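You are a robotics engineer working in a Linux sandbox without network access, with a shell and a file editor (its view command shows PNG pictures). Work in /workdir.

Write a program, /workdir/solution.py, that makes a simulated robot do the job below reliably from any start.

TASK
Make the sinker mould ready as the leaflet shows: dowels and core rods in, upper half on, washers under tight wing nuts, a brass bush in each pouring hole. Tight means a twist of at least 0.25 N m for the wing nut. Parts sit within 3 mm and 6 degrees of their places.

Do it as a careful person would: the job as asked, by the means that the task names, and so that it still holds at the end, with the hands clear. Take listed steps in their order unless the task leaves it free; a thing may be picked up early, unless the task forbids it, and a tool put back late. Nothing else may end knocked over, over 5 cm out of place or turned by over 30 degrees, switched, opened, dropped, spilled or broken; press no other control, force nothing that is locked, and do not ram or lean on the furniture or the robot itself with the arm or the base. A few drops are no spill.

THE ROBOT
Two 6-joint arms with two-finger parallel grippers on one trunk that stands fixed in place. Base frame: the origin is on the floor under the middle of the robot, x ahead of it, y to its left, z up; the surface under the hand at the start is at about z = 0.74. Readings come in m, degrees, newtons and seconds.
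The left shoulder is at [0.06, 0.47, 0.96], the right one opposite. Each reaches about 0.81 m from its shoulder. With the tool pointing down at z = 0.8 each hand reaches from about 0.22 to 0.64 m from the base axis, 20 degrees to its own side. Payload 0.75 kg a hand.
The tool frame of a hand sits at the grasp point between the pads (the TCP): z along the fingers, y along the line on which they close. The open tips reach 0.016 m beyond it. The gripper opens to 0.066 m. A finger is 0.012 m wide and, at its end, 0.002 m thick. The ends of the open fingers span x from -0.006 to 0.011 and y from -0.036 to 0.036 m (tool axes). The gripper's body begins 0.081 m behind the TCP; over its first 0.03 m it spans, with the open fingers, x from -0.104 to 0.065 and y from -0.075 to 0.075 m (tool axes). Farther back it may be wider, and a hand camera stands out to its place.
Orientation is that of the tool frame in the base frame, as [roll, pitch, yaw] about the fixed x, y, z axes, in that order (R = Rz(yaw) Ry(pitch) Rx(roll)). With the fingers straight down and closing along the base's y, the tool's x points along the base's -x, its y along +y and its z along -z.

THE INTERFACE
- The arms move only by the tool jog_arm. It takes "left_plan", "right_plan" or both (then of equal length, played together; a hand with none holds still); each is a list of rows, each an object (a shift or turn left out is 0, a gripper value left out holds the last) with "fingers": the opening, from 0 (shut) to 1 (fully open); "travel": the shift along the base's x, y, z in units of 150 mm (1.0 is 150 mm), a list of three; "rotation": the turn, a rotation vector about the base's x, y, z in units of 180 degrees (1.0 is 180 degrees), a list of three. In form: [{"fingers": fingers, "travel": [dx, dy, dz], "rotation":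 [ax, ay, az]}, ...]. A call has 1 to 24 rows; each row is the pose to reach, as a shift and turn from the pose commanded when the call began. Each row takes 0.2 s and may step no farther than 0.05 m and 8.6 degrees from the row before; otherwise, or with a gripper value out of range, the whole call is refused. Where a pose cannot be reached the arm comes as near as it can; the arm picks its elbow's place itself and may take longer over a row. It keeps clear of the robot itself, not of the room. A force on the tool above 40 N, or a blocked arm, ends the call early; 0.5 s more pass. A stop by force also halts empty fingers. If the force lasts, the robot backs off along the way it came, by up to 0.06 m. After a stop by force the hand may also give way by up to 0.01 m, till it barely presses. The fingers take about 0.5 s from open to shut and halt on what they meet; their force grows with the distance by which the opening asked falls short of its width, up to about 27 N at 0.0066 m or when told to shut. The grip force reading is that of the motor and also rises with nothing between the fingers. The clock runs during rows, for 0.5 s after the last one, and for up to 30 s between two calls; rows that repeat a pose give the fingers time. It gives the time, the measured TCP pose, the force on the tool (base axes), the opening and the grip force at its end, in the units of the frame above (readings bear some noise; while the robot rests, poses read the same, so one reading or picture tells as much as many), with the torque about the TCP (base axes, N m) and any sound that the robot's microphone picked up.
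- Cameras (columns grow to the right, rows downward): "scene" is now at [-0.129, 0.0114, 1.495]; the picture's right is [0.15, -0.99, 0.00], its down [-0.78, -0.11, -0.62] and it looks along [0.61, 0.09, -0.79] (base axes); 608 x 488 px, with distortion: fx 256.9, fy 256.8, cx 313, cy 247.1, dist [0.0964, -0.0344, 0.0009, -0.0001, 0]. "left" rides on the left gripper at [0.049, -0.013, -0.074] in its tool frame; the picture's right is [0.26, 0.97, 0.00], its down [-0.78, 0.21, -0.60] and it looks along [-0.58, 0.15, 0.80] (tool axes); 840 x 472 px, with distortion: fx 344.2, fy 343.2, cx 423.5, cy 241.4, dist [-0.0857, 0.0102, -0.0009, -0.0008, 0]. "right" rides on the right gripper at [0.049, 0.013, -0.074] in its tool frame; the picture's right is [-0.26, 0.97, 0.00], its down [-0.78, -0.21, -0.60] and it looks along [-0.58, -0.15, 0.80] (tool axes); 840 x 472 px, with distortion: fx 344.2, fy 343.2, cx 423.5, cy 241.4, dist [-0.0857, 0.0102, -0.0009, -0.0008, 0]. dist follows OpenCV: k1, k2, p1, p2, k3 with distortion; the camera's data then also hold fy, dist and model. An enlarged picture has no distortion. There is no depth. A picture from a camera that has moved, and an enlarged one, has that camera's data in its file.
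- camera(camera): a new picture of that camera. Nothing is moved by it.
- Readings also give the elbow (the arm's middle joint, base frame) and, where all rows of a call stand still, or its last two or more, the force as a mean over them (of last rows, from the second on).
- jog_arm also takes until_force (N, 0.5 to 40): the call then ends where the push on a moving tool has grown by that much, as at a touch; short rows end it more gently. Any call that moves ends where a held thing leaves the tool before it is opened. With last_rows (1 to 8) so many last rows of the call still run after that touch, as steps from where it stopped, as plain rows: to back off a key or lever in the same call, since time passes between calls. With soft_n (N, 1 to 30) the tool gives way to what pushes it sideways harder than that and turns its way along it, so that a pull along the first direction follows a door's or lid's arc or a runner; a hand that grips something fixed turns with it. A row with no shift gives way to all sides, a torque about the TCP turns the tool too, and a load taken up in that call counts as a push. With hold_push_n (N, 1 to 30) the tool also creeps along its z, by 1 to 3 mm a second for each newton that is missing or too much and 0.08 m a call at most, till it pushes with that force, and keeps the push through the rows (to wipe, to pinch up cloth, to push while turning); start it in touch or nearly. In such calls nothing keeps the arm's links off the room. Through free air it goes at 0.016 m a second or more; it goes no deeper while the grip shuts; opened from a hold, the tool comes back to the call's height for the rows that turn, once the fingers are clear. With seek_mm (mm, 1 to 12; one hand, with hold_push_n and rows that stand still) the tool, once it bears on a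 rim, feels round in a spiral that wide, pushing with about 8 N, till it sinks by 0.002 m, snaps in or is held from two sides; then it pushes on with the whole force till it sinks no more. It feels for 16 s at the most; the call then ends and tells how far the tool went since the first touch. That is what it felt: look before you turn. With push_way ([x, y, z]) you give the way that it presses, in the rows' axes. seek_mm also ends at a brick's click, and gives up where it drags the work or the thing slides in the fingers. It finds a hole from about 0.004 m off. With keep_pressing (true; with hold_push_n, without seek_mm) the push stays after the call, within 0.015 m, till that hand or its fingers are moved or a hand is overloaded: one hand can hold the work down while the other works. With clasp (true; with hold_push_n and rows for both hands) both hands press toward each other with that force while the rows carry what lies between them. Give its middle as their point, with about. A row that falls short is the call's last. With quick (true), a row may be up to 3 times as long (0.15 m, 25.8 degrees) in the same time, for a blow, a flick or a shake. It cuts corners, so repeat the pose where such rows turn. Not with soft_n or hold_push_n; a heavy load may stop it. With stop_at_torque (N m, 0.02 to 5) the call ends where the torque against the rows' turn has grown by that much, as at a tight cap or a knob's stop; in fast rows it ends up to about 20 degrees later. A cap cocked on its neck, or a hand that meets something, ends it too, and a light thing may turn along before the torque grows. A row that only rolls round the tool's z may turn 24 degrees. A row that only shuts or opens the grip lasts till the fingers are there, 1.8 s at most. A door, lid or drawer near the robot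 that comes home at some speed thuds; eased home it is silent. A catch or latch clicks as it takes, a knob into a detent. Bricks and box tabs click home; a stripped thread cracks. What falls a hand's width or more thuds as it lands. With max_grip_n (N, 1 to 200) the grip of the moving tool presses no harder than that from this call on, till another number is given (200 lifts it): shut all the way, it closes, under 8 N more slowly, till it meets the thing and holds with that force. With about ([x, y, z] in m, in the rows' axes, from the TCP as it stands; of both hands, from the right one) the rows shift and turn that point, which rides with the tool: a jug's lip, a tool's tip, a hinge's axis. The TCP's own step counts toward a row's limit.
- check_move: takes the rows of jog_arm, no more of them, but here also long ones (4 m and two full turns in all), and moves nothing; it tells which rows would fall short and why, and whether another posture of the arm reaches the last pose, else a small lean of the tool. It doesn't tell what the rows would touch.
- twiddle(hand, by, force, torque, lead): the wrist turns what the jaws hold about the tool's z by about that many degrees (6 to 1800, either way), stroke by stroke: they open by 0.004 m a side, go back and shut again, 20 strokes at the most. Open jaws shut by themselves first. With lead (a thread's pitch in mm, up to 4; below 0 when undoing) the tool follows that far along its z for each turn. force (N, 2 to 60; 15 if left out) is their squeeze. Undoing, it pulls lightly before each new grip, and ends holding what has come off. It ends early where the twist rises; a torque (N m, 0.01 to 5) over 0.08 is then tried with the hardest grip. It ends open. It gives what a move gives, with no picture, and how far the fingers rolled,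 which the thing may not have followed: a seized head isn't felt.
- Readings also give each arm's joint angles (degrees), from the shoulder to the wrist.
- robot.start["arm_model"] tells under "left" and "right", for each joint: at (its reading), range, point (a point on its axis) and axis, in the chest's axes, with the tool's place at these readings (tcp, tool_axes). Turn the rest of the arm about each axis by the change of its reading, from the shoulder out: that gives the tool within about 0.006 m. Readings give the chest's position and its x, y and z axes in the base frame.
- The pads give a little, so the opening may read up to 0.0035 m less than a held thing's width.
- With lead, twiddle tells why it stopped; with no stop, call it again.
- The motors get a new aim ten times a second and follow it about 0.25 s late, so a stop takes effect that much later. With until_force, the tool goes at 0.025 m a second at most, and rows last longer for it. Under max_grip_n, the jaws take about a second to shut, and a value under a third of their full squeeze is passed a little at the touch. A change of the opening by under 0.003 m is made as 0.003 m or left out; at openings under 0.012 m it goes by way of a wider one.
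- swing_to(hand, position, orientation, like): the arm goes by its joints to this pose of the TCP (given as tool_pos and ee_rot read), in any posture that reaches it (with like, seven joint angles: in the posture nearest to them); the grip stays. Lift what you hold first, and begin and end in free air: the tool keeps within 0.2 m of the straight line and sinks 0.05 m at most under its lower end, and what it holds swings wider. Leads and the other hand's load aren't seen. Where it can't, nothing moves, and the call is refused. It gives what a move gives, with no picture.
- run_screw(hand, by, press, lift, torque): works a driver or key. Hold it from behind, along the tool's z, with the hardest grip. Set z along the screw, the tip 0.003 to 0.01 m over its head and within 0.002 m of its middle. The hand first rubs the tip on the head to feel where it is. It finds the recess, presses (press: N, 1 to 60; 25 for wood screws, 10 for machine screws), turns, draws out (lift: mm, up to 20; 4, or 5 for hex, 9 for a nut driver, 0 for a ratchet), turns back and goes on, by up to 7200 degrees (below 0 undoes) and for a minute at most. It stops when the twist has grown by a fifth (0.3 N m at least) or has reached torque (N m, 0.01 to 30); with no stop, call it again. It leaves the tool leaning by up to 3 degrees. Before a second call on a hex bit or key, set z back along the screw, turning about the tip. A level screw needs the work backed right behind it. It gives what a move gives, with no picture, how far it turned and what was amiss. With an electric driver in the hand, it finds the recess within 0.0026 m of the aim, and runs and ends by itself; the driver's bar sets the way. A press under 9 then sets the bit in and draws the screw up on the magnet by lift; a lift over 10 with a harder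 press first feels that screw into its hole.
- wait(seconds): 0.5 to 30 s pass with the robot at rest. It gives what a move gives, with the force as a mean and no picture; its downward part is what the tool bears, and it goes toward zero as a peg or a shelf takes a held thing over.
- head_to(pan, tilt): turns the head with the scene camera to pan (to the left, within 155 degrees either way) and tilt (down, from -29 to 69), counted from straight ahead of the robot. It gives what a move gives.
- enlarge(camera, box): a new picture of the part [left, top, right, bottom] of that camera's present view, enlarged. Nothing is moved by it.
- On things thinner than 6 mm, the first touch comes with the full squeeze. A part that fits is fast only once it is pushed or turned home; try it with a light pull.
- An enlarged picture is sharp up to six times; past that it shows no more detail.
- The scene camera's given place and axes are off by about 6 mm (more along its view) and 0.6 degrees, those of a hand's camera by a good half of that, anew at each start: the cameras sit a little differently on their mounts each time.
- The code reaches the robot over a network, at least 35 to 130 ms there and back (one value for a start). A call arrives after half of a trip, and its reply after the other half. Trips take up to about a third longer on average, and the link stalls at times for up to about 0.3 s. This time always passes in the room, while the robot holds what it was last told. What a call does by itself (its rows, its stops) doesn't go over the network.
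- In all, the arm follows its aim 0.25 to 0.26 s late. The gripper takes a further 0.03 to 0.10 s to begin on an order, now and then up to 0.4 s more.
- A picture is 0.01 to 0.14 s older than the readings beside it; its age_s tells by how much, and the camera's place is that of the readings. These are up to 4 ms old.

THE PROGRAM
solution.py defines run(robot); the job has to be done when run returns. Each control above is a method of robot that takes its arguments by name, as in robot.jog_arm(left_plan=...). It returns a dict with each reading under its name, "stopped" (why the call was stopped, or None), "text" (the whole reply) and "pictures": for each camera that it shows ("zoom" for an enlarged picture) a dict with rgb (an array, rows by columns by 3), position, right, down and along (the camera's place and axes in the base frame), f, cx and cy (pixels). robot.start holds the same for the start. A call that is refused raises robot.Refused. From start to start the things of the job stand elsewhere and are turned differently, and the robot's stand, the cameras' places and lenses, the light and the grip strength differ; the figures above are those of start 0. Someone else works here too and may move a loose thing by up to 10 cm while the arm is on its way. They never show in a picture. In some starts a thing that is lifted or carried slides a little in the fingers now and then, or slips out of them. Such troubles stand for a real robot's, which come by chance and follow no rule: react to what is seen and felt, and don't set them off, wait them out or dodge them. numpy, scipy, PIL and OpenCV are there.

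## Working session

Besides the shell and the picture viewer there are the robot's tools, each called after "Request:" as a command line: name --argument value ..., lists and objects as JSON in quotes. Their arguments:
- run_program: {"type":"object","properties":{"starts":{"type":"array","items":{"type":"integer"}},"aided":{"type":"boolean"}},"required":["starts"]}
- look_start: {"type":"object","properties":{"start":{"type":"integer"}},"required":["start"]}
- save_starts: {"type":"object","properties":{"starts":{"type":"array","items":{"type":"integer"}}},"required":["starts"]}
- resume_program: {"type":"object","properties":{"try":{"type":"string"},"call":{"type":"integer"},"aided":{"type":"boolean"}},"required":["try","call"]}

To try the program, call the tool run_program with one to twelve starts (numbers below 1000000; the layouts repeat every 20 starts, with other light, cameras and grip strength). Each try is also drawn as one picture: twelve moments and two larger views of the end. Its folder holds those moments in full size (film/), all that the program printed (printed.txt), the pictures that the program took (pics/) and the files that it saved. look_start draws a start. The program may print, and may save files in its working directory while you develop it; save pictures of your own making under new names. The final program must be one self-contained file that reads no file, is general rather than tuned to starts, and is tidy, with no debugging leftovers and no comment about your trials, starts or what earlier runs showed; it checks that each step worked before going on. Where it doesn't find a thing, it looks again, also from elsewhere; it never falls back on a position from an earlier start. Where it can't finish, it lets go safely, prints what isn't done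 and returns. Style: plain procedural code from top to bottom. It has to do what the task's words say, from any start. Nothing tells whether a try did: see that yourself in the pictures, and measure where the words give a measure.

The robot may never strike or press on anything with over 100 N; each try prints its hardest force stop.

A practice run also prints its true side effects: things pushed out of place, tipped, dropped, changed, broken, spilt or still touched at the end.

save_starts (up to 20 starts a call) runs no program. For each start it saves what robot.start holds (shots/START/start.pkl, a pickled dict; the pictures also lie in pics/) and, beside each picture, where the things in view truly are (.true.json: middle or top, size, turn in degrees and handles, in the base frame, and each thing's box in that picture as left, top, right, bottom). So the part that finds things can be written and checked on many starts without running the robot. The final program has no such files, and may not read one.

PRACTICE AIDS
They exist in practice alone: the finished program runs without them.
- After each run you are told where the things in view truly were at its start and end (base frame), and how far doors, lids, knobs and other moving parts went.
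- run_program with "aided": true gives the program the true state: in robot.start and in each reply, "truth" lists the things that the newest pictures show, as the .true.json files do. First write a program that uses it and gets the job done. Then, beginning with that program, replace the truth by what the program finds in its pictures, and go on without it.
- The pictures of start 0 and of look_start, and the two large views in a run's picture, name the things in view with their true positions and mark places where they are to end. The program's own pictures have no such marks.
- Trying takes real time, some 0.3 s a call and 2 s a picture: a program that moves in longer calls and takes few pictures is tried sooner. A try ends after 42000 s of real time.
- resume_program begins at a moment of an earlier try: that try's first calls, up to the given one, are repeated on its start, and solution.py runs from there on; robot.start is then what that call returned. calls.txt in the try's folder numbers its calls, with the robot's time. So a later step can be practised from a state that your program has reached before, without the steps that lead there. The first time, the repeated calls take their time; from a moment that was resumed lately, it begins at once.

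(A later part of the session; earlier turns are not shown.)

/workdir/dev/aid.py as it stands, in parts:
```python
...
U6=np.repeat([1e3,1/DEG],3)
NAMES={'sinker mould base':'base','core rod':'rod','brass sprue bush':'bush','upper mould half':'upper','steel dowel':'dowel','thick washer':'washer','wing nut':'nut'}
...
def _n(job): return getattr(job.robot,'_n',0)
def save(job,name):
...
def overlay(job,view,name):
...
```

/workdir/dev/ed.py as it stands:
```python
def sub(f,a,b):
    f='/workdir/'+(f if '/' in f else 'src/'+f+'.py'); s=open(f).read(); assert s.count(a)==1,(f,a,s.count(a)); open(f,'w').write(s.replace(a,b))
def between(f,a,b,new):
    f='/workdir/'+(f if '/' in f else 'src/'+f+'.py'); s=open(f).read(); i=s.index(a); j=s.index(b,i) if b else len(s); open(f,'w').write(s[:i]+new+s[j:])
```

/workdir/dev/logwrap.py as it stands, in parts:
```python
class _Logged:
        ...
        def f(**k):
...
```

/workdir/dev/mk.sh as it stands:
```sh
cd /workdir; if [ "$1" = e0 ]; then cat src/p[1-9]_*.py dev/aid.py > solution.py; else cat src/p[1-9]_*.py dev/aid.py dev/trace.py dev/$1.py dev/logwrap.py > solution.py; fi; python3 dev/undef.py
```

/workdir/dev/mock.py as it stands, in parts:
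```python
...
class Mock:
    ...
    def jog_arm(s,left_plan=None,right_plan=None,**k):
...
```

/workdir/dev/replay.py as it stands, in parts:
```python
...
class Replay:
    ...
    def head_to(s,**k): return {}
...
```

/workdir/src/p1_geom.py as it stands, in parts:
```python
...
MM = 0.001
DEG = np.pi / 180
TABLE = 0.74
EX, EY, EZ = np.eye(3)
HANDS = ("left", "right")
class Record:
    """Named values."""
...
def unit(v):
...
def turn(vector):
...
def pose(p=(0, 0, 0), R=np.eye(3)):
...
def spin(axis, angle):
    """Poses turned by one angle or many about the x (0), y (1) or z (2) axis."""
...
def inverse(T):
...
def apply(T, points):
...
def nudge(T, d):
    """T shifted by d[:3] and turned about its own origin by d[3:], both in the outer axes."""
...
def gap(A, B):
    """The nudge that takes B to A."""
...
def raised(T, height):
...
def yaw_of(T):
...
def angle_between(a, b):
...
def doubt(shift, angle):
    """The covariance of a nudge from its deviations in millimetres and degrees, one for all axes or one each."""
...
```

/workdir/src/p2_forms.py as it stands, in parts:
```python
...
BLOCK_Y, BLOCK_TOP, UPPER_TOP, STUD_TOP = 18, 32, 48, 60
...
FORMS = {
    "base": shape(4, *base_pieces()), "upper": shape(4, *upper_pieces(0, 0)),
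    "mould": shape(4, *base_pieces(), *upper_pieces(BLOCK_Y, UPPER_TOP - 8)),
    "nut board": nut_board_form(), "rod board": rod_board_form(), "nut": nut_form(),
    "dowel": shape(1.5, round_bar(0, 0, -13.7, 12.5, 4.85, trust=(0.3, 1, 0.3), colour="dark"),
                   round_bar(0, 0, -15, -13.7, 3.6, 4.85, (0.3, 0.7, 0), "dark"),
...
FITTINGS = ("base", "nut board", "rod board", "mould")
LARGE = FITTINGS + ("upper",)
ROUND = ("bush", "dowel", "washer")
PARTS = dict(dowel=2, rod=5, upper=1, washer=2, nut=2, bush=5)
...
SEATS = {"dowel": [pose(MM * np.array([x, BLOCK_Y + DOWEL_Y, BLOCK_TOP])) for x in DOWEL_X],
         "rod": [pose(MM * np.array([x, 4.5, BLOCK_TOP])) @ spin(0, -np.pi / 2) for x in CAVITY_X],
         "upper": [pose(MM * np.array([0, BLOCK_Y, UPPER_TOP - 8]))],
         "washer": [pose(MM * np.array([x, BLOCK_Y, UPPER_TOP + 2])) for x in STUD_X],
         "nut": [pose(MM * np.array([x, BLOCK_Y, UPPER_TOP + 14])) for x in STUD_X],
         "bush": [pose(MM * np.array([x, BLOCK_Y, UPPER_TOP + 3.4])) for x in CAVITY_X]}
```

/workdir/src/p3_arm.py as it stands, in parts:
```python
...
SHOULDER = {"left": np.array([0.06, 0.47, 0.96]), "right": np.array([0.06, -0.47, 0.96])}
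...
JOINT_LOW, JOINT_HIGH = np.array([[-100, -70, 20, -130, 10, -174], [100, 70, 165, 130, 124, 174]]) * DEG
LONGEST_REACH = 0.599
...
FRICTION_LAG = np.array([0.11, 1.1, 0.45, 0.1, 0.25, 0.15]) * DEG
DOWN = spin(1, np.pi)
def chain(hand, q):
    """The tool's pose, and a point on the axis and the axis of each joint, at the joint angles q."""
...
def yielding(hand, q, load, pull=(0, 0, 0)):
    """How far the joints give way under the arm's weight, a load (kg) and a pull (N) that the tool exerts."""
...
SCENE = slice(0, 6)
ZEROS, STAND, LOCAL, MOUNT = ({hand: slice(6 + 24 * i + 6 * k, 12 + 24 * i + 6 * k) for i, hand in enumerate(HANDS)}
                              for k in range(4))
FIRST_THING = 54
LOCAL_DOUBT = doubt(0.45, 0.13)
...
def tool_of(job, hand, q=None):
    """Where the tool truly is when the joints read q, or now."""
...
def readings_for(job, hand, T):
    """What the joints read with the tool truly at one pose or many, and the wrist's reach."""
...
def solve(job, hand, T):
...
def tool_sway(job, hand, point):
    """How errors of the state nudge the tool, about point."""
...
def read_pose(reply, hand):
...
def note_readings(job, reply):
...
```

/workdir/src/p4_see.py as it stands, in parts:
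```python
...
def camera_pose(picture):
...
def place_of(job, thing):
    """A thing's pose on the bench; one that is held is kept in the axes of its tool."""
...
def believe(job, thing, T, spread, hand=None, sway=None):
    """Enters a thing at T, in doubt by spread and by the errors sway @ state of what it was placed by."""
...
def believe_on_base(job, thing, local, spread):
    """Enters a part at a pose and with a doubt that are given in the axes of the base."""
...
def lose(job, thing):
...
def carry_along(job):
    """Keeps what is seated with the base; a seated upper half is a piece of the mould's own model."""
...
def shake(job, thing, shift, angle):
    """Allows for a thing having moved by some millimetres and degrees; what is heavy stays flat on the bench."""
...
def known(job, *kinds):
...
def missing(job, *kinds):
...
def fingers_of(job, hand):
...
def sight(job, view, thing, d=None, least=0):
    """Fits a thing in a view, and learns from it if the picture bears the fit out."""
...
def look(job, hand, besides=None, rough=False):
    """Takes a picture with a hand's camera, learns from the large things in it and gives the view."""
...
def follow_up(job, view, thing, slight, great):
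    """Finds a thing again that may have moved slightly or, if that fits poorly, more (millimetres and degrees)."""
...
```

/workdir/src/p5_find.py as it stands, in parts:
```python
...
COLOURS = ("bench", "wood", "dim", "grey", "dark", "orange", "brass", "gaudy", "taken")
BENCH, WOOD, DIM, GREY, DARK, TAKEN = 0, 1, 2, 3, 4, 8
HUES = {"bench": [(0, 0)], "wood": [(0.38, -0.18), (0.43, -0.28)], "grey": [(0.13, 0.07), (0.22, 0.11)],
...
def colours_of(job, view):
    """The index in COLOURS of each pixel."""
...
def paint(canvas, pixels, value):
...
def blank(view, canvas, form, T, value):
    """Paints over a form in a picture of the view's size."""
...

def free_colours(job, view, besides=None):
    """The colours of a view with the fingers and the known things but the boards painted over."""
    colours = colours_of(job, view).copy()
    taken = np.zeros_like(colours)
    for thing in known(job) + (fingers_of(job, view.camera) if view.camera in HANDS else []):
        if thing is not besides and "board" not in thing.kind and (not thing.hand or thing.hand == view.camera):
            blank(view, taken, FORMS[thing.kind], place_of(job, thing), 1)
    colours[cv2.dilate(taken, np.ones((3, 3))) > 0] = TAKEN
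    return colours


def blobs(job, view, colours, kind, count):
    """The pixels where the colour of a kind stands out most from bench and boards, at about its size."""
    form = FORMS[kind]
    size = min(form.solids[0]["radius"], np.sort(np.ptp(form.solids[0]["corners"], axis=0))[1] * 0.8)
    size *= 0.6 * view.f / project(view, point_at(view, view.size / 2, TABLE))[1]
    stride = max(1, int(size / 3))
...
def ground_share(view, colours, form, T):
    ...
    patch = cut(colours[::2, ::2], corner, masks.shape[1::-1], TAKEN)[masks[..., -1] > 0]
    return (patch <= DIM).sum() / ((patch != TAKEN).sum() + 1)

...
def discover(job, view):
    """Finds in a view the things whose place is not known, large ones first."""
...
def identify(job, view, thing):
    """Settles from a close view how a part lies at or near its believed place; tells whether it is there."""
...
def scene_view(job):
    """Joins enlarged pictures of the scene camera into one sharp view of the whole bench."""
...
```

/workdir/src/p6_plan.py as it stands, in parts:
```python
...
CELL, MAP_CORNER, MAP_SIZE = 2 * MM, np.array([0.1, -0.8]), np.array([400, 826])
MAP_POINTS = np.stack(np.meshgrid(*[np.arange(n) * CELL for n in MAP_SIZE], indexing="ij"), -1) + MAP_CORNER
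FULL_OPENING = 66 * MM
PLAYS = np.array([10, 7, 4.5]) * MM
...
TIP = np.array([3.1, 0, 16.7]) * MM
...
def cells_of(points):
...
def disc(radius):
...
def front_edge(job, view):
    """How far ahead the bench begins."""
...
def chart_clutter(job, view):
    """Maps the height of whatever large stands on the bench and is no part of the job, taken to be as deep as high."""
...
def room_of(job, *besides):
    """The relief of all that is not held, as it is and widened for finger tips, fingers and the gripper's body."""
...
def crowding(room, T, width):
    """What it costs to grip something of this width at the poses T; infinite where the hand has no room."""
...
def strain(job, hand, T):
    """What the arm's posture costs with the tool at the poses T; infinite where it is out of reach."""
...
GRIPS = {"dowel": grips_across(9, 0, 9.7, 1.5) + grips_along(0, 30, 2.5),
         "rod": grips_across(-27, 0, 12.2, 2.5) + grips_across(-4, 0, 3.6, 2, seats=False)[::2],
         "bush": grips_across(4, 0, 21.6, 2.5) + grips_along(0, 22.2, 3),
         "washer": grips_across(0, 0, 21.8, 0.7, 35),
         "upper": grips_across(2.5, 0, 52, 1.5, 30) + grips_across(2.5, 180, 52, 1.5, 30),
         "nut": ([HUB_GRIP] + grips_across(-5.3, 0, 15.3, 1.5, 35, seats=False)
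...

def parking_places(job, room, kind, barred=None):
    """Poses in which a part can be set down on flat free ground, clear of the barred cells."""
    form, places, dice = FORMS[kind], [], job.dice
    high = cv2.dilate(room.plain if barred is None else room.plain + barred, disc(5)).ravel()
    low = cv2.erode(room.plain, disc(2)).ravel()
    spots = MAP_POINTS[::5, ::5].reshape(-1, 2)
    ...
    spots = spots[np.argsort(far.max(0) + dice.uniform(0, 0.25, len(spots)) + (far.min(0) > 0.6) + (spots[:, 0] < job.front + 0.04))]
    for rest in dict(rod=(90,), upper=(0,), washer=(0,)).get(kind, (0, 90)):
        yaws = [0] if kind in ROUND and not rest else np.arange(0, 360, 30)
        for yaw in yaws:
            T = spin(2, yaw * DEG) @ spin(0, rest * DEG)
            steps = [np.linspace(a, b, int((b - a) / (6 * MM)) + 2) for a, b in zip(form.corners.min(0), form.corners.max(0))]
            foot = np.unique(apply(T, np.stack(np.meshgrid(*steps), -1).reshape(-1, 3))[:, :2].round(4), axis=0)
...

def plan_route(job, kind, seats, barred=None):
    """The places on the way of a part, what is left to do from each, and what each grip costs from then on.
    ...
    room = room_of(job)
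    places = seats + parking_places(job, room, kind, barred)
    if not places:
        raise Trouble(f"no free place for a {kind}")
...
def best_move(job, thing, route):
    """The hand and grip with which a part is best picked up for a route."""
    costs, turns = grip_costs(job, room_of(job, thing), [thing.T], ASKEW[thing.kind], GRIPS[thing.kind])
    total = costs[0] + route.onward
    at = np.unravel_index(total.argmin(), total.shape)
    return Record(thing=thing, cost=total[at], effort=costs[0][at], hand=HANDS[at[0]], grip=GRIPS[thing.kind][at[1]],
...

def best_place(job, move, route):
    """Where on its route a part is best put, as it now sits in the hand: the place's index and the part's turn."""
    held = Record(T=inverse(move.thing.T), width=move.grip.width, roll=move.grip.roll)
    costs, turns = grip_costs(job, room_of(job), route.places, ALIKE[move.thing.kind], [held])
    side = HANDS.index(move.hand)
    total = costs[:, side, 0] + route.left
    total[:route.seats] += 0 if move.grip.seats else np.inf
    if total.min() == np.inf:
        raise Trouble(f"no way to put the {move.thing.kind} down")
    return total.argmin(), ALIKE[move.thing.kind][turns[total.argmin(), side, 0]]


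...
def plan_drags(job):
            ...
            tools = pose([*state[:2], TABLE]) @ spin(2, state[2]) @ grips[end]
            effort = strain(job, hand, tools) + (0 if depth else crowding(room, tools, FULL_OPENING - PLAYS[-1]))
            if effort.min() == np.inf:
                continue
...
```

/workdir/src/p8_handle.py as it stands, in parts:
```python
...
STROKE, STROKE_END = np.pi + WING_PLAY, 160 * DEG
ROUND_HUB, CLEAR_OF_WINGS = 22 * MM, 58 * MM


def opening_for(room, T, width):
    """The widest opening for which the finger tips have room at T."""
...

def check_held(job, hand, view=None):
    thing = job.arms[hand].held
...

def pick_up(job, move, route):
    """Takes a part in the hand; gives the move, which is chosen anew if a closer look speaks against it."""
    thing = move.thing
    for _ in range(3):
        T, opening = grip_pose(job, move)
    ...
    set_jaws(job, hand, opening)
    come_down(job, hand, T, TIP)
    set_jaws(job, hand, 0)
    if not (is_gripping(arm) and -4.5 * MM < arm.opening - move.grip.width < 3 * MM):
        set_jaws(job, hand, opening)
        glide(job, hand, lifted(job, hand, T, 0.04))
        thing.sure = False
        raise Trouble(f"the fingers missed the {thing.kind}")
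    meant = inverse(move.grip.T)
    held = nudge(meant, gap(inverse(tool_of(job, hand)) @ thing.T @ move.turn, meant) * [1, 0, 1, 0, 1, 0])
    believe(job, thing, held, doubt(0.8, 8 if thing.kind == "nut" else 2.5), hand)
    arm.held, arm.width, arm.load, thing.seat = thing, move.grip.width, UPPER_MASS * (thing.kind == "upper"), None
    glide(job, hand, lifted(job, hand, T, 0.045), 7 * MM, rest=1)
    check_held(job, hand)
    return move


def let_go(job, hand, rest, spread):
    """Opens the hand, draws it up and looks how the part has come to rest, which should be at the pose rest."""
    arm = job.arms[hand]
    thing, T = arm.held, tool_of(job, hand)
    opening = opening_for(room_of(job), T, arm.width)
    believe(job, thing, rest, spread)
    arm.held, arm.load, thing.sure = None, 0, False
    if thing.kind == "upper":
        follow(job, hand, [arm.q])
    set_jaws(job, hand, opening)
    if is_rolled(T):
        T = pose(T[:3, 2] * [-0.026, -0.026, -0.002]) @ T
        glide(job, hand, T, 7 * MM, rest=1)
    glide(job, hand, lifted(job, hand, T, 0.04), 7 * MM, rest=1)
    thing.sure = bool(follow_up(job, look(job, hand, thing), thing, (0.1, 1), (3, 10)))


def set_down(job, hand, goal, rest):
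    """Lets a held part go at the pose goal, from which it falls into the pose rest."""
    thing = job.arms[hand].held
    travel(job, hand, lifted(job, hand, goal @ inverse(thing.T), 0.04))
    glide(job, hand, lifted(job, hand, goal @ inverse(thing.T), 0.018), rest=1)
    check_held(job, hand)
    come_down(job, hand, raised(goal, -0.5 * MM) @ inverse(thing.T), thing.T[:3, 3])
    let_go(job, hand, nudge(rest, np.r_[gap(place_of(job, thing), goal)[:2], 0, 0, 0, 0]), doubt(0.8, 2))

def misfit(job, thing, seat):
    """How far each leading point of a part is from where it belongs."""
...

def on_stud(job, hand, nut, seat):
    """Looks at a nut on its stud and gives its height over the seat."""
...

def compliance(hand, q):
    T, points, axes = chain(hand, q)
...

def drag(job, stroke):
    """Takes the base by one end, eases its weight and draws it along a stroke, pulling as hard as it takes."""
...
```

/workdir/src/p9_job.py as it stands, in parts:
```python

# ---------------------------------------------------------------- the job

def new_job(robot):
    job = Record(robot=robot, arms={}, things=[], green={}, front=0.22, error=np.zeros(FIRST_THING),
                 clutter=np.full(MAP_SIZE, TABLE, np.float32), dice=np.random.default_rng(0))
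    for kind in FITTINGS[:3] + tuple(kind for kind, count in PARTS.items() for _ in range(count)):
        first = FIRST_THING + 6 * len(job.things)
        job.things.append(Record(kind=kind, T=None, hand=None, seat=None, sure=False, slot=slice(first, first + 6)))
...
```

```bash
cd /workdir; python3 - <<'E'
import sys; sys.path.insert(0,'dev')
from ed import *
between('src/p5_find.py','def free_colours(','def blobs(','''def free_colours(job, view, besides=None):
    """The colours of a view with the fingers and the known things but the boards painted over.

    Orange and brass stay on the mould, which has neither.
    """
    colours = colours_of(job, view).copy()
    small, large = np.zeros((2, *colours.shape), np.uint8)
    for thing in known(job) + (fingers_of(job, view.camera) if view.camera in HANDS else []):
        if thing is not besides and "board" not in thing.kind and (not thing.hand or thing.hand == view.camera):
            blank(view, large if thing.kind in LARGE else small, FORMS[thing.kind], place_of(job, thing), 1)
    large[(colours == ORANGE) | (colours == BRASS)] = 0
    colours[cv2.dilate(small | large, np.ones((3, 3))) > 0] = TAKEN
    return colours


''')
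sub('src/p5_find.py','BENCH, WOOD, DIM, GREY, DARK, TAKEN = 0, 1, 2, 3, 4, 8','BENCH, WOOD, DIM, GREY, DARK, ORANGE, BRASS, GAUDY, TAKEN = range(len(COLOURS))')
sub('src/p5_find.py','''    return (patch <= DIM).sum() / ((patch != TAKEN).sum() + 1)''','''    return ((patch <= DIM).sum() + 10) / ((patch != TAKEN).sum() + 10)''')

# ---- plan
sub('src/p6_plan.py','''def parking_places(job, room, kind, barred=None):
    """Poses in which a part can be set down on flat free ground, clear of the barred cells."""
    form, places, dice = FORMS[kind], [], job.dice
    high = cv2.dilate(room.plain if barred is None else room.plain + barred, disc(5)).ravel()
''','''def parking_places(job, room, kind, barred, tilts):
    """Poses with one of some tilts in which a part can be set down on flat free ground, clear of the barred cells."""
    form, places, dice = FORMS[kind], [], job.dice
    high = cv2.dilate(room.plain + barred, disc(5)).ravel()
''')
sub('src/p6_plan.py','''    for rest in dict(rod=(90,), upper=(0,), washer=(0,)).get(kind, (0, 90)):
        yaws = [0] if kind in ROUND and not rest else np.arange(0, 360, 30)
        for yaw in yaws:
            T = spin(2, yaw * DEG) @ spin(0, rest * DEG)
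''','''    for tilt in tilts:
        yaws = [0] if kind in ROUND and tilt[2, 2] == 1 else np.arange(0, 360, 30)
        for yaw in yaws:
            T = spin(2, yaw * DEG) @ tilt
''')
sub('src/p6_plan.py','''def plan_route(job, kind, seats, barred=None):''','''def plan_route(job, kind, seats, barred=0, tilts=None):''')
sub('src/p6_plan.py','''    places = seats + parking_places(job, room, kind, barred)
''','''    tilts = tilts or [spin(0, rest * DEG) for rest in dict(rod=(90,), upper=(0,), washer=(0,)).get(kind, (0, 90))]
    places = seats + parking_places(job, room, kind, barred, tilts)
''')
sub('src/p6_plan.py','''    """The hand and grip with which a part is best picked up for a route."""
''','''    """The hand and grip with which a part is best picked up for a route; the more often it was tried, the more by chance."""
''')
sub('src/p6_plan.py','''    total = costs[0] + route.onward
''','''    total = costs[0] + route.onward + max(thing.tries - 2, 0) * job.dice.uniform(0, 1, route.onward.shape)
''')
sub('src/p6_plan.py','''def best_place(job, move, route):
    """Where on its route a part is best put, as it now sits in the hand: the place's index and the part's turn."""
    held = Record(T=inverse(move.thing.T), width=move.grip.width, roll=move.grip.roll)
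    costs, turns = grip_costs(job, room_of(job), route.places, ALIKE[move.thing.kind], [held])
    side = HANDS.index(move.hand)
    total = costs[:, side, 0] + route.left
    total[:route.seats] += 0 if move.grip.seats else np.inf
    if total.min() == np.inf:
        raise Trouble(f"no way to put the {move.thing.kind} down")
    return total.argmin(), ALIKE[move.thing.kind][turns[total.argmin(), side, 0]]
''','''def best_place(job, hand, route):
    """Where on its route a part is best put, as it now sits in the hand: the place's index and the part's turn."""
    thing, grip, side = job.arms[hand].held, job.arms[hand].grip, HANDS.index(hand)
    held = Record(T=inverse(thing.T), width=grip.width, roll=grip.roll)
    costs, turns = grip_costs(job, room_of(job), route.places, ALIKE[thing.kind], [held])
    total = costs[:, side, 0] + route.left
    total[:route.seats] += 0 if grip.seats else np.inf
    if total.min() == np.inf:
        raise Trouble(f"no way to put the {thing.kind} down")
    return total.argmin(), ALIKE[thing.kind][turns[total.argmin(), side, 0]]
''')
sub('src/p6_plan.py','''            effort = strain(job, hand, tools) + (0 if depth else crowding(room, tools, FULL_OPENING - PLAYS[-1]))
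''','''            effort = strain(job, hand, tools) + 60 * np.abs(tools[:, 2, 1])
            effort += 0 if depth else crowding(room, tools, FULL_OPENING - PLAYS[-1])
''')
open('src/p6_plan.py','a').write('''

def swept_cells(strokes):
    """A map of where the base passes."""
    cells = np.zeros(MAP_SIZE, np.uint8)
    for stroke in strokes:
        for rim in plate_outline(stroke.states):
            paint(cells, (rim - MAP_CORNER)[:, ::-1] / CELL, 1)
    return cells
''')

# ---- handle
between('src/p8_handle.py','def check_held(','def pick_up(','''def find_held(job, hand, view):
    """Tells whether a view shows how the held part sits in the hand."""
    thing = job.arms[hand].held
    if not is_gripping(job.arms[hand]):
        raise Trouble(f"the {thing.kind} has slipped out of the hand")
    return bool(follow_up(job, view, thing, (0.4, 1.5), (2.5, 9)))


def check_held(job, hand, view):
    if not find_held(job, hand, view):
        raise Trouble(f"the {job.arms[hand].held.kind} is not seen in the hand")


''')
sub('src/p8_handle.py','''    """Takes a part in the hand; gives the move, which is chosen anew if a closer look speaks against it."""
    thing = move.thing
''','''    """Takes a part and tells in which hand; the move is chosen anew if a closer look speaks against it."""
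    thing = move.thing
    thing.tries += 1
''')
between('src/p8_handle.py','''    come_down(job, hand, T, TIP)
    set_jaws(job, hand, 0)''','def misfit(','''    come_down(job, hand, T, TIP)
    set_jaws(job, hand, 0)
    thing.sure = thing.surveyed = False
    for board in known(job, "nut board", "rod board"):
        shake(job, board, *np.array([0.3, 0.1]) * (np.linalg.norm((board.T - T)[:2, 3]) < 0.18))
    if not (is_gripping(arm) and -4.5 * MM < arm.opening - move.grip.width < 3 * MM):
        set_jaws(job, hand, opening)
        raise Trouble(f"the fingers missed the {thing.kind}")
    meant = inverse(move.grip.T)
    held = nudge(meant, gap(inverse(tool_of(job, hand)) @ thing.T @ move.turn, meant) * [1, 0, 1, 0, 1, 0])
    believe(job, thing, held, doubt(0.8, 8 if thing.kind == "nut" else 2.5), hand)
    arm.held, arm.grip, arm.load = thing, move.grip, UPPER_MASS * (thing.kind == "upper")
    glide(job, hand, lifted(job, hand, T, 0.045), 7 * MM, rest=1)
    check_held(job, hand, look(job, hand))
    return hand


def let_go(job, hand):
    """Opens the hand and draws it up; the part has been entered where it should come to rest, and is looked for there."""
    arm = job.arms[hand]
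    thing, T = arm.held, tool_of(job, hand)
    arm.held, arm.load = None, 0
    if thing.kind == "upper":
        follow(job, hand, [arm.q])
    set_jaws(job, hand, opening_for(room_of(job, thing), T, arm.grip.width))
    if is_rolled(T):
        T = pose(T[:3, 2] * [-0.026, -0.026, -0.002]) @ T
        glide(job, hand, T, 7 * MM, rest=1)
    glide(job, hand, lifted(job, hand, T, 0.04), 7 * MM, rest=1)
    thing.sure = bool(follow_up(job, look(job, hand, thing), thing, (0.3, 1), (3, 10)))


def set_down(job, hand, route, index, turned):
    """Lets a held part go at a place of its route, from which it falls into that place's rest."""
    thing, goal, rest = job.arms[hand].held, route.places[index] @ turned, route.rests[index] @ turned
    travel(job, hand, lifted(job, hand, goal @ inverse(thing.T), 0.04))
    glide(job, hand, lifted(job, hand, goal @ inverse(thing.T), 0.018), rest=1)
    height = -0.5 * MM if find_held(job, hand, look(job, hand)) else 3 * MM
    come_down(job, hand, raised(goal, height) @ inverse(thing.T), thing.T[:3, 3])
    rest = nudge(rest, np.r_[gap(place_of(job, thing), goal)[:2], 0, 0, 0, 0])
    believe(job, thing, rest, doubt(0.8, 2), sway=np.diag([1, 1, 0, 0, 0, 1]) @ tool_sway(job, hand, rest[:3, 3]))
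    let_go(job, hand)


''')
between('src/p8_handle.py','def on_stud(','def compliance(','''def note_seat(job, thing, seats):
    """Enters a part as seated if it is seen in one of some seats, and tells so."""
    local = inverse(job.base.T) @ thing.T
    for seat in seats if thing.sure else ():
        askew = np.linalg.norm(gap(local, seat)[3:]) if thing.kind == "upper" else angle_between(local[:3, 2], seat[:3, 2])
        if np.linalg.norm(gap(local, seat)[:3]) < 2.5 * MM and askew < 5 * DEG:
            thing.seat = local
            job.base.kind = "mould" if thing.kind == "upper" else job.base.kind
            carry_along(job)
    return thing.seat is not None


# ---------------------------------------------------------------- the wing nuts

def on_stud(job, hand, nut, vague=False):
    """Looks at a nut on its stud and gives its height over the seat."""
    view = look(job, hand, job.base)
    if not follow_up(job, view, job.base, (0.2, 0.1), (2.5, 1.5)):
        raise Trouble("the mould is not where it was")
    seat, local = nut.stud, inverse(job.base.T @ nut.stud) @ nut.T
    for height, angle, least in ((0.6, 8, 0.6), (2.5, 45, 0))[vague:]:
        spread = doubt(np.array([0.2, 0.2, height]), np.array([0.3, 0.3, angle]))
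        believe_on_base(job, nut, seat @ pose(local[2, 3] * EZ) @ spin(2, yaw_of(local)), spread)
        found = sight(job, view, nut, least=least)
        if found and found.good:
            return nut.T[2, 3] - (job.base.T @ seat)[2, 3]
    nut.stud, nut.sure = None, False
    raise Trouble("the nut is not on its stud")


def over_stud(job, nut, height):
    """The tool's pose on the stud's axis and square to the wings, with the tips at a height over the nut's seat."""
    return job.base.T @ nut.stud @ spin(2, yaw_of(inverse(job.base.T) @ nut.T)) @ pose(height * EZ) @ DOWN @ pose(-TIP * EZ)


def wound_back(job, hand, T):
    """T turned by half turns so that the wrist has a whole stroke ahead of it."""
    roll, first = readings_for(job, hand, T)[0][5], STROKE_END - STROKE - 20 * DEG
    return T @ spin(2, (roll - first) % np.pi + first - roll)


def straddle(job, hand, nut):
    """Sets the open hand round the nut, ready for a stroke."""
    arm = job.arms[hand]
    for _ in range(4):
        T = wound_back(job, hand, over_stud(job, nut, -4 * MM))
        roll = readings_for(job, hand, T)[0][5]
        if abs(roll - arm.q[5]) > 15 * DEG:
            swing(job, hand, np.r_[arm.aim[:5], roll])
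        off = apply(tool_of(job, hand), TIP * EZ) - apply(T, TIP * EZ)
        if np.linalg.norm(off * [1, 1, 0.5]) < 1.5 * MM:
            break
        creep(job, hand, T, TIP * EZ)


def twist(job, hand):
    """Rolls the wrist clockwise to the end of its stroke; tells whether it met a resistance before."""
    arm = job.arms[hand]
    for _ in range(6):
        axis, angles = chain(hand, arm.aim)[0][:3, 2], np.arange(8 * DEG, min(STROKE_END + 4 * DEG - arm.aim[5], 3), 8 * DEG)
        if not len(angles):
            break
        rows = [dict(rotation=list(axis * angle / np.pi)) for angle in angles]
        reply = job.robot.jog_arm(**{hand + "_plan": rows}, stop_at_torque=0.3)
        stopped = reply["stopped"] or ""
        if "torque" in stopped or "left the tool" in stopped:
            note_readings(job, reply)
            swing(job, hand, np.r_[arm.aim[:5], arm.q[5]])
            if "torque" in stopped:
                return True
        else:
            take_reply(job, hand, reply)
            arm.aim = arm.aim + angles[-1] * np.eye(6)[5]
    return False


def tighten(job, hand):
    """Presses on the wings until the wrist steadily bears the torque that is wanted; tells whether it came to that."""
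    arm, torques = job.arms[hand], [0]
    while len(torques) < 16 and arm.q[5] < JOINT_HIGH[5] - 4 * DEG and min(torques[-2:]) < TIGHT:
        swing(job, hand, np.r_[arm.aim[:5], arm.q[5] + 4 * DEG])
        torques.append(arm.torque)
    swing(job, hand, np.r_[arm.aim[:5], arm.q[5] - 3 * DEG])
    return min(torques[-2:]) >= TIGHT


def start_nut(job, hand, seat):
    """Sets a held nut on its stud, gives it its first turn and lets go."""
    arm = job.arms[hand]
    nut = arm.held
    roll = readings_for(job, hand, job.base.T @ seat @ inverse(nut.T))[0][5]
    insert(job, hand, seat @ spin(2, roll + STROKE_END))
    twist(job, hand)
    local = seat @ pose(7 * MM * EZ) @ spin(2, yaw_of(inverse(job.base.T) @ place_of(job, nut)))
    believe_on_base(job, nut, local, doubt(1, 1))
    arm.held, nut.stud = None, seat
    set_jaws(job, hand, CLEAR_OF_WINGS)
    creep(job, hand, tool_of(job, hand))


def run_down(job, nut):
    """Turns a started nut down by its wings between loose fingers, and tightens it."""
    above = over_stud(job, nut, 0.025)
    hand = min(HANDS, key=lambda hand: strain(job, hand, np.array([wound_back(job, hand, above)]))[0] + job.arms[hand].parked)
    if np.linalg.norm((tool_of(job, hand) - above)[:3, 3]) > 0.04:
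        travel(job, hand, wound_back(job, hand, above), CLEAR_OF_WINGS)
    heights = [on_stud(job, hand, nut, vague=True)]
    while len(heights) < 24 and (len(heights) < 6 or heights[-1] < heights[-6] - MM):
        straddle(job, hand, nut)
        heights.append(on_stud(job, hand, nut))
        straddle(job, hand, nut)
        set_jaws(job, hand, ROUND_HUB)
        tight = twist(job, hand) and tighten(job, hand)
        nut.T = pose(nut.T[:3, 3]) @ spin(2, yaw_of(tool_of(job, hand)) + WING_PLAY)
        set_jaws(job, hand, CLEAR_OF_WINGS)
        if tight:
            glide(job, hand, lifted(job, hand, tool_of(job, hand), 0.03), rest=1)
            on_stud(job, hand, nut)
            nut.sure = True
            if note_seat(job, nut, [nut.stud]):
                return
            break
    raise Trouble("the nut does not go down")


# ---------------------------------------------------------------- drawing the base

''')
sub('src/p8_handle.py','''ROUND_HUB, CLEAR_OF_WINGS = 22 * MM, 58 * MM
''','''ROUND_HUB, CLEAR_OF_WINGS = 22 * MM, 58 * MM
# The torque (N m) to which a nut is tightened; it leaves a margin for the friction in the wrist.
TIGHT = 0.5
''')
between('src/p8_handle.py','def drag(job',None,'''def draw_along(job, stroke):
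    """Eases the weight of the gripped base and leads it along a stroke, pulling as hard as it takes."""
    hand, arm = stroke.hand, job.arms[stroke.hand]
    first, end = tool_of(job, hand), np.array([stroke.end * DRAG_X, BLOCK_Y * MM, 0])
    goal, lift = on_base(stroke.states[-1], *end[:2]), -3 if abs(first[2, 1]) > 0.1 else 3
    pull = 4 * unit(goal - apply(job.base.T, end)[:2])
    for _ in range(len(stroke.states) + 8):
        T = tool_of(job, hand)
        step = goal - apply(T, TIP)[:2]
        if np.linalg.norm(step) < 6 * MM or arm.opening < 0.045:
            break
        step *= min(1, 0.012 / np.linalg.norm(step))
        wanted = pose(np.r_[apply(T, TIP)[:2] + step, apply(first, TIP)[2]]) @ spin(2, yaw_of(T @ inverse(first)))
        q, reach = readings_for(job, hand, wanted @ pose(R=first[:3, :3]) @ pose(-TIP))
        if reach > LONGEST_REACH:
            break
        aim = q + yielding(hand, q, 0, np.r_[pull, lift]) + np.sign(q - arm.q) * FRICTION_LAG * [1, 1, 1, 0, 0, 0]
        send(job, hand, [(aim + arm.aim) / 2, aim, aim])
        short = step - (apply(tool_of(job, hand), TIP) - apply(T, TIP))[:2]
        pull = pull + 0.8 * np.linalg.solve(compliance(hand, q)[:2, :2], short)
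        pull *= min(1, 28 / np.linalg.norm(pull))
    for _ in range(2):
        send(job, hand, [arm.q + yielding(hand, arm.q, 0)] * 2)


def drag(job, stroke):
    """Takes the base by one end, draws it along a stroke and finds it again."""
    hand, base = stroke.hand, job.base
    travel(job, hand, lifted(job, hand, base.T @ stroke.grip, 0.06), FULL_OPENING)
    check_loose(job, hand, base)
    glide(job, hand, lifted(job, hand, base.T @ stroke.grip, 0.025), rest=1)
    glide(job, hand, base.T @ stroke.grip, 6 * MM, rest=1)
    set_jaws(job, hand, 0)
    held = inverse(tool_of(job, hand)) @ base.T
    try:
        draw_along(job, stroke)
    except Trouble as trouble:
        print(trouble)
    T = tool_of(job, hand)
    believe(job, base, pose([*(T @ held)[:2, 3], TABLE]) @ spin(2, yaw_of(T @ held)), doubt(0.01, 0.01))
    for board in known(job, "nut board", "rod board"):
        shake(job, board, 1, 0.3)
    set_jaws(job, hand, FULL_OPENING)
    glide(job, hand, lifted(job, hand, T, 0.07), rest=1)
    if not follow_up(job, look(job, hand, base), base, (7, 3.5), (14, 7)):
        raise Trouble("the base is not where it was drawn")
''')
open('src/p9_job.py','w').write('''

# ---------------------------------------------------------------- knowing where everything is

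def new_job(robot):
    job = Record(robot=robot, arms={}, things=[], front=0.22, clutter=np.full(MAP_SIZE, TABLE, np.float32),
                 dice=np.random.default_rng(0), strokes=0)
    for kind in FITTINGS[:3] + tuple(kind for kind, count in PARTS.items() for _ in range(count)):
        first = FIRST_THING + 6 * len(job.things)
        job.things.append(Record(kind=kind, slot=slice(first, first + 6), seat=None, stud=None, last_seen=None, tries=0))
    job.base = job.things[0]
    for hand in HANDS:
        read = read_pose(robot.start, hand)
        job.arms[hand] = Record(read=read, mount=inverse(read) @ camera_pose(robot.start["pictures"][hand]),
                                held=None, load=0, asked=FULL_OPENING, astray=True, parked=False)
    forget(job)
    note_readings(job, robot.start)
    return job


def forget(job):
    """Goes back to what is known without any picture."""
    job.error, job.P = np.zeros(FIRST_THING), np.zeros((job.things[-1].slot.stop,) * 2)
    job.green, job.mistakes, job.calibrated = {}, [], False
    job.P[SCENE, SCENE] = doubt(6, 0.55)
    for hand in HANDS:
        job.P[ZEROS[hand], ZEROS[hand]] = np.diag(np.array([0.8, 0.4, 0.4, 2.6, 2.6, 2.6]) * DEG) ** 2
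        job.P[STAND[hand], STAND[hand]] = doubt(np.array([9, 3, 2]), np.array([0.3, 0.4, 0.05]))
        job.P[LOCAL[hand], LOCAL[hand]] = LOCAL_DOUBT
        job.P[MOUNT[hand], MOUNT[hand]] = doubt(np.array([3, 3.2, 4.5]), 0.3)
    for thing in job.things:
        thing.T, thing.hand, thing.sure, thing.surveyed = None, None, False, False


def survey(job):
    """With the hands out of the way, checks each thing's place in the scene camera's view and looks for the missing."""
    for hand in HANDS:
        park(job, hand)
    view = job.scene = scene_view(job)
    for thing in known(job, *FITTINGS) + loose(job):
        thing.surveyed = True
        if thing.kind in LARGE:
            if not follow_up(job, view, thing, (1, 0.4), (5, 2.5)):
                lose(job, thing)
        elif thing.stud is None:
            found = sight(job, view, thing)
            if found and not found.good:
                thing.sure = thing.surveyed = False
    job.front, unknown = front_edge(job, view), missing(job)
    discover(job, view)
    for thing in unknown:
        thing.surveyed = thing.T is not None
    chart_clutter(job, view)


def calibrate(job):
    """Shows each hand's camera the bench from several sides, which tells how the arm differs from its readings."""
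    for hand, side in zip(HANDS, (1, -1)):
        for i, (x, y, yaw, lean) in enumerate(((0.36, 0.13, -140, 0), (0.4, 0.1, -70, -20), (0.42, 0.3, -20, -30),
                                               (0.42, 0.35, 50, 15), (0.4, 0.2, 100, 0))):
            travel(job, hand, pose([x, side * y, TABLE + 0.16]) @ spin(2, side * yaw * DEG) @ spin(1, lean * DEG) @ DOWN)
            look(job, hand, rough=i < 3)
    job.calibrated = True
    chart_clutter(job, job.scene)


def view_from_above(job, point, distance=0.075, anew=False):
    """Takes the hand that has the easiest way there over a point, or else one that sees it anew, and gives its view."""
    poses = np.array([pose(point) @ spin(2, yaw * DEG) @ spin(1, lean * DEG) @ DOWN @ pose(-distance * EZ)
                      for yaw in range(0, 360, 15) for lean in range(-30, 41, 10)])
    ways = np.array([np.abs(readings_for(job, hand, poses)[0] - job.arms[hand].q).max(1) for hand in HANDS])
    cost = np.array([strain(job, hand, poses) for hand in HANDS]) + 3 * crowding(room_of(job), poses, FULL_OPENING)
    cost += 2 * np.abs(ways - job.dice.uniform(1.2, 2.6)) if anew else 0.5 * ways
    if cost.min() == np.inf:
        raise Trouble("no hand gets there to look")
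    side, best = np.unravel_index(cost.argmin(), cost.shape)
    travel(job, HANDS[side], poses[best], FULL_OPENING)
    return look(job, HANDS[side])


def inspect(job, thing):
    """Takes a close look at a part, from two sides if need be; one that is not there counts as missing."""
    for anew in (False, True):
        view = view_from_above(job, thing.T[:3, 3], anew=anew)
        thing.sure = bool(sight(job, view, thing)) if thing.kind == "upper" else identify(job, view, thing)
        if thing.sure:
            break
    else:
        job.mistakes.append((thing.kind, thing.T[:3, 3]))
        lose(job, thing)
    discover(job, view)


def inspect_all(job):
    """Inspects each part that has not had a close look since it moved, the nearest first."""
    last = SHOULDER["right"]
    for _ in range(40):
        things = [thing for thing in loose(job) if not thing.sure and thing.stud is None]
        if not things:
            break
        thing = min(things, key=lambda thing: np.linalg.norm(thing.T[:3, 3] - last))
        last = thing.T[:3, 3]
        inspect(job, thing)


def search_for(job, kind, everywhere):
    """Looks with the hands' cameras for missing things of a kind: where they were last seen, and over all the bench."""
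    spots = [np.r_[thing.last_seen[:2], TABLE + 0.02] for thing in missing(job, kind) if thing.last_seen is not None]
    if everywhere:
        job.mistakes = []
        spots += [np.array([x, y * way, TABLE + 0.02]) for x, way in ((job.front + 0.08, 1), (job.front + 0.22, -1))
                  for y in np.arange(-0.52, 0.53, 0.13)]
    for thing in missing(job, kind):
        thing.last_seen = None
    for spot in spots:
        if missing(job, kind):
            try:
                discover(job, view_from_above(job, spot, 0.11, anew=everywhere))
            except Trouble as trouble:
                print(trouble)
            inspect_all(job)


def take_stock(job):
    survey(job)
    if not job.calibrated:
        calibrate(job)
    if missing(job, job.base.kind):
        search_for(job, job.base.kind, True)
    if missing(job, job.base.kind):
        raise Trouble("the mould is not found")
    inspect_all(job)


# ---------------------------------------------------------------- the job

def free_seats(job, kind):
    taken = [thing.seat for thing in job.things if thing.kind == kind and thing.seat is not None]
    return [seat for seat in SEATS[kind] if all(np.linalg.norm(gap(seat, other)[:3]) > 0.01 for other in taken)]


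def lies_on_mould(job, thing):
    return (np.abs(apply(inverse(job.base.T), thing.T[:3, 3])[:2]) < (0.13, 0.055)).all()


def move_part(job, things, seats, barred=0):
    """Takes one of some parts a step toward one of the seats, or to a parking place; tells whether any has a grip."""
    kind = things[0].kind
    route = plan_route(job, kind, [job.base.T @ seat for seat in seats], barred)
    move = min((best_move(job, thing, route) for thing in things), key=lambda move: move.cost - 20 * lies_on_mould(job, move.thing))
    if move.cost == np.inf:
        return False
    thing, hand = move.thing, pick_up(job, move, route)
    index, turned = best_place(job, hand, route)
    if index >= len(seats):
        set_down(job, hand, route, index, turned)
    elif kind == "nut":
        start_nut(job, hand, seats[index])
    else:
        insert(job, hand, seats[index] @ turned)
        believe_on_base(job, thing, seats[index] @ turned, SEAT_PLAY[kind])
        let_go(job, hand)
        if not note_seat(job, thing, seats):
            raise Trouble(f"the {kind} does not sit right")
    return True


def make_room(job, things):
    """Takes a neighbour away from parts that the fingers can't get at."""
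    def distance(other):
        return min(np.linalg.norm((other.T - thing.T)[:2, 3]) for thing in things) - FORMS[other.kind].radius

    barred = sum(np.linalg.norm(MAP_POINTS - thing.T[:2, 3], axis=-1) < 0.08 for thing in things).astype(np.float32)
    for other in sorted((other for other in loose(job) if other not in things), key=distance):
        if distance(other) < 0.06 and other.stud is None and move_part(job, [other], [], barred):
            return
    for thing in things:
        thing.sure = False
    raise Trouble(f"no grip for a {things[0].kind}")


def fit_kind(job, kind):
    """Takes all parts of a kind to their seats."""
    while free_seats(job, kind):
        inspect_all(job)
        search_for(job, kind, everywhere=not loose(job, kind))
        things = [thing for thing in loose(job, kind) if thing.tries < MOST_TRIES]
        started = [thing for thing in things if thing.stud is not None]
        if not things:
            raise Trouble(f"no {kind} is to be had")
        if started:
            run_down(job, started[0])
        elif not move_part(job, things, free_seats(job, kind)):
            make_room(job, things)


def bring_mould_near(job):
    """Draws the empty base to where the hands can work on it, after taking the parts on its way aside."""
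    moved = False
    while job.strokes < MOST_STROKES and len(free_seats(job, "dowel")) == PARTS["dowel"]:
        strokes = plan_drags(job)
        if not strokes:
            break
        swept = swept_cells(strokes)
        in_way = [thing for thing in loose(job) if not thing.tries and swept.ravel()[cells_of(apply(thing.T, FORMS[thing.kind].point))].any()]
        if not any(move_part(job, [thing], [], cv2.dilate(swept, disc(10))) for thing in in_way):
            job.strokes, moved = job.strokes + 1, True
            drag(job, strokes[0])
        inspect_all(job)
    if moved:
        take_stock(job)


def check_seated(job, kind):
    """Looks whether the seated parts of a kind still sit right; one that does not is loose again."""
    view = None
    for thing in sorted(known(job, kind), key=lambda thing: thing.seat[0, 3]):
        seat = min(SEATS[kind], key=lambda seat: np.linalg.norm(gap(seat, thing.seat)[:3]))
        local = seat @ spin(2, yaw_of(inverse(seat) @ thing.seat))
        for tries in range(view is None, 3):
            view = view_from_above(job, (job.base.T @ seat)[:3, 3], anew=tries > 1) if tries else view
            believe_on_base(job, thing, local, SEAT_PLAY[kind])
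            found = follow_up(job, view, thing, (0.3, 1), (3, 10))
            thing.sure = bool(found)
            if note_seat(job, thing, [seat]):
                break
        else:
            thing.sure = False
            raise Trouble(f"a {kind} has left its seat")


def free_hand(job, hand):
    """After a trouble, lifts a hand clear and has it set down what it still holds."""
    arm = job.arms[hand]
    if arm.held and not is_gripping(arm):
        lose(job, arm.held)
        arm.held, arm.load = None, 0
    if not arm.held and not arm.parked:
        set_jaws(job, hand, arm.opening + (6 * MM if is_gripping(arm) else 0))
        arm.astray = True
    regain(job, hand)
    if arm.held:
        find_held(job, hand, look(job, hand))
        try:
            route = plan_route(job, arm.held.kind, [])
            place = best_place(job, hand, route)
        except Trouble:
            route = plan_route(job, arm.held.kind, [], tilts=[pose(R=place_of(job, arm.held)[:3, :3])])
            place = best_place(job, hand, route)
        set_down(job, hand, route, *place)


def do_job(job):
    take_stock(job)
    bring_mould_near(job)
    for kind in PARTS:
        if kind == "upper" and free_seats(job, kind):
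            check_seated(job, "dowel")
            check_seated(job, "rod")
        fit_kind(job, kind)
    check_seated(job, "rod")
    check_seated(job, "bush")


def clear_hands(job):
    for _ in range(4):
        try:
            for hand in HANDS:
                free_hand(job, hand)
            for hand in HANDS:
                park(job, hand)
            return
        except (Trouble, job.robot.Refused) as trouble:
            print(trouble)


def run(robot):
    job = new_job(robot)
    robot.head_to(pan=0, tilt=52)
    most_left, idle = np.inf, 0
    while idle < MOST_IDLE:
        try:
            do_job(job)
            break
        except (Trouble, robot.Refused) as trouble:
            print(trouble)
        left = sum(len(free_seats(job, kind)) for kind in PARTS)
        most_left, idle = min(left, most_left), 0 if left < most_left else idle + 1
        clear_hands(job)
        if idle % 4 == 3 and not any(arm.held for arm in job.arms.values()):
            forget(job)
    clear_hands(job)
    undone = [f"{len(free_seats(job, kind))} {kind}" for kind in PARTS if free_seats(job, kind)]
    print("Not in place: " + ", ".join(undone) if undone else "The mould is ready.")
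''')
sub('src/p9_job.py','''# ---------------------------------------------------------------- the job

''','''# ---------------------------------------------------------------- the job

# How often a part is picked up, the base is drawn, and a trouble may follow another with no part seated between them.
MOST_TRIES, MOST_STROKES, MOST_IDLE = 14, 12, 12


''')
E
cat > dev/trace.py <<'E'

# ---- tracing
PEND=[]; TRUTH=[]
def flush(job):
    while PEND: v,n=PEND.pop(); overlay(job,v,f'v{n}')
def wrap(name):
    def deco(f):
        old=globals()[name]; globals()[name]=lambda *a,**k: f(old,*a,**k)
    return deco
def P(job,*a): print(f'[{_n(job)}]',*a)
def mm(v): return np.round(np.asarray(v)*1e3,1).tolist()
def ck(job): flush(job); save(job,f'c{_n(job)}')
def terr(job,th):
    if th.T is None: return ''
    L=job.robot._log; T=place_of(job,th); tr=next((e[2]['truth'] for e in L[::-1] if 'truth' in e[2]),[])
    c=[(np.array(t['centre'])-(th.kind in('base','mould'))*.03*EZ,t['tilt']) for t in tr if NAMES.get(t['name'])==th.kind.replace('mould','base')]
    if not c: return f'tilt {angle_between(T[:3,2],EZ)/DEG:.0f}'
    p,tilt=min(c,key=lambda x:np.linalg.norm(x[0]-T[:3,3]))
    return f'err{mm(T[:3,3]-p)} tilt {angle_between(T[:3,2],EZ)/DEG:.0f}/{tilt:.0f}'
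def nm(job,th): return f'{th.kind}#{job.things.index(th)}'
@wrap('hand_view')
def _(old,job,hand):
    flush(job); v=old(job,hand); PEND.append((v,_n(job))); return v
@wrap('glance')
def _(old,job,p):
    flush(job); v=old(job,p); PEND.append((v,_n(job))); return v
@wrap('send')
def _(old,job,*a,**k): flush(job); return old(job,*a,**k)
@wrap('swing')
def _(old,job,*a,**k): flush(job); return old(job,*a,**k)
@wrap('follow_up')
def _(old,job,view,th,*a):
    T0=th.T; f=old(job,view,th,*a)
    P(job,'  see',th.kind,'held' if th.hand else '',f'{f.support:.2f} w{f.weight:.0f}' if f else 'NOT SEEN',np.round(gap(th.T,T0)*U6,1).tolist(),terr(job,th)); return f
@wrap('inspect')
def _(old,job,th):
    T0=th.T; old(job,th); P(job,'inspect' if th.sure else '!inspect',nm(job,th),th.sure,mm(T0[:3,3]),mm((th.T-T0)[:3,3]) if th.T is not None else None,terr(job,th))
@wrap('discover')
def _(old,job,view):
    m=missing(job); old(job,view)
    if m and len(m)<20: P(job,'discover',view.camera,[(nm(job,t),mm(t.T[:3,3])) if t.T is not None else nm(job,t) for t in m])
    elif m: P(job,'discover first, missing',[nm(job,t) for t in missing(job)])
@wrap('survey')
def _(old,job):
    ck(job); s=[t for t in loose(job) if t.sure]; old(job); P(job,'SURVEY doubts',[nm(job,t) for t in s if not t.sure]); overlay(job,job.scene,f'v{_n(job)}')
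@wrap('pick_up')
def _(old,job,m,route):
    P(job,'PICK',nm(job,m.thing),mm(m.thing.T[:3,3]),'up',m.thing.T[2,:3].round(2).tolist(),m.hand,'grip',[g is m.grip for g in GRIPS[m.thing.kind]].index(True),f'cost {m.cost:.1f}/{m.effort:.1f}')
    return old(job,m,route)
@wrap('set_jaws')
def _(old,job,hand,o): old(job,hand,o); P(job,'  jaws',round(o*1e3,1),'->',round(job.arms[hand].opening*1e3,1),'N',job.robot._log[-1][2][hand+'_finger_force'])
@wrap('misfit')
def _(old,job,th,goal):
    r=old(job,th,goal); P(job,'  misfit',mm(r),'F',job.arms[th.hand].force if th.hand else ''); return r
@wrap('set_down')
def _(old,job,hand,route,i,turned):
    goal=route.places[i]@turned
    P(job,'SET DOWN',mm(goal[:3,3]),goal[2,:3].round(1),'q',(readings_for(job,hand,goal@inverse(job.arms[hand].held.T))[0]/DEG).round()); return old(job,hand,route,i,turned)
@wrap('insert')
def _(old,job,hand,seat): P(job,'INSERT',mm(seat[:3,3])); return old(job,hand,seat)
@wrap('note_seat')
def _(old,job,th,seats):
    L=inverse(job.base.T)@th.T; seat=min(seats,key=lambda s:np.linalg.norm((s-L)[:3,3]))
    r=old(job,th,seats); P(job,'SEATED' if r else '!UNSEATED',nm(job,th),np.round(gap(L,seat)*U6,1)[:3].tolist(),round(angle_between(L[:3,2],seat[:3,2])/DEG,1)); return r
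@wrap('move_part')
def _(old,job,*a): ck(job); return old(job,*a)
@wrap('run_down')
def _(old,job,*a): ck(job); return old(job,*a)
@wrap('clear_hands')
def _(old,job): ck(job); P(job,'CLEAR'); return old(job)
@wrap('forget')
def _(old,job): print('!FORGET') if hasattr(job,'P') else 0; return old(job)
@wrap('on_stud')
def _(old,job,hand,nut,**k):
    y=yaw_of(nut.T); r=old(job,hand,nut,**k); P(job,'  on stud %.1f yaw %.0f (%.0f)'%(r/MM,yaw_of(nut.T)/DEG,y/DEG),terr(job,nut)); return r
@wrap('tighten')
def _(old,job,hand):
    n=len(job.robot._log); r=old(job,hand); P(job,'TIGHTEN',r,[e[2][hand+'_moment'][2] for e in job.robot._log[n:]]); return r
@wrap('drag')
def _(old,job,s):
    ck(job); P(job,'DRAG',s.hand,s.end,len(s.states),'tool z',s.grip[:3,2].round(2),'to',s.states[-1]*[1e3,1e3,1/DEG]); old(job,s)
    P(job,'  base at',mm(job.base.T[:2,3]),round(yaw_of(job.base.T)/DEG,1))
class Trouble(Exception):
    def __str__(s): return '!! '+s.args[0]
E
cat > dev/e6.py <<'E'
E
bash dev/mk.sh e6; sed -n '/^def insert/,/^def note_seat/p' src/p8_handle.py | head -5; grep -n "arm.width\|is_seated\|best_guess" src/*.py
```

```text
def insert(job, hand, seat):
    """Lowers a held part into its seat, with a new aim each time that it lands on the rim."""
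    thing, extra = job.arms[hand].held, np.zeros(3)
    entry = ENTRY[thing.kind]
    travel(job, hand, lifted(job, hand, job.base.T @ seat @ inverse(thing.T), (entry + 25) * MM))
```

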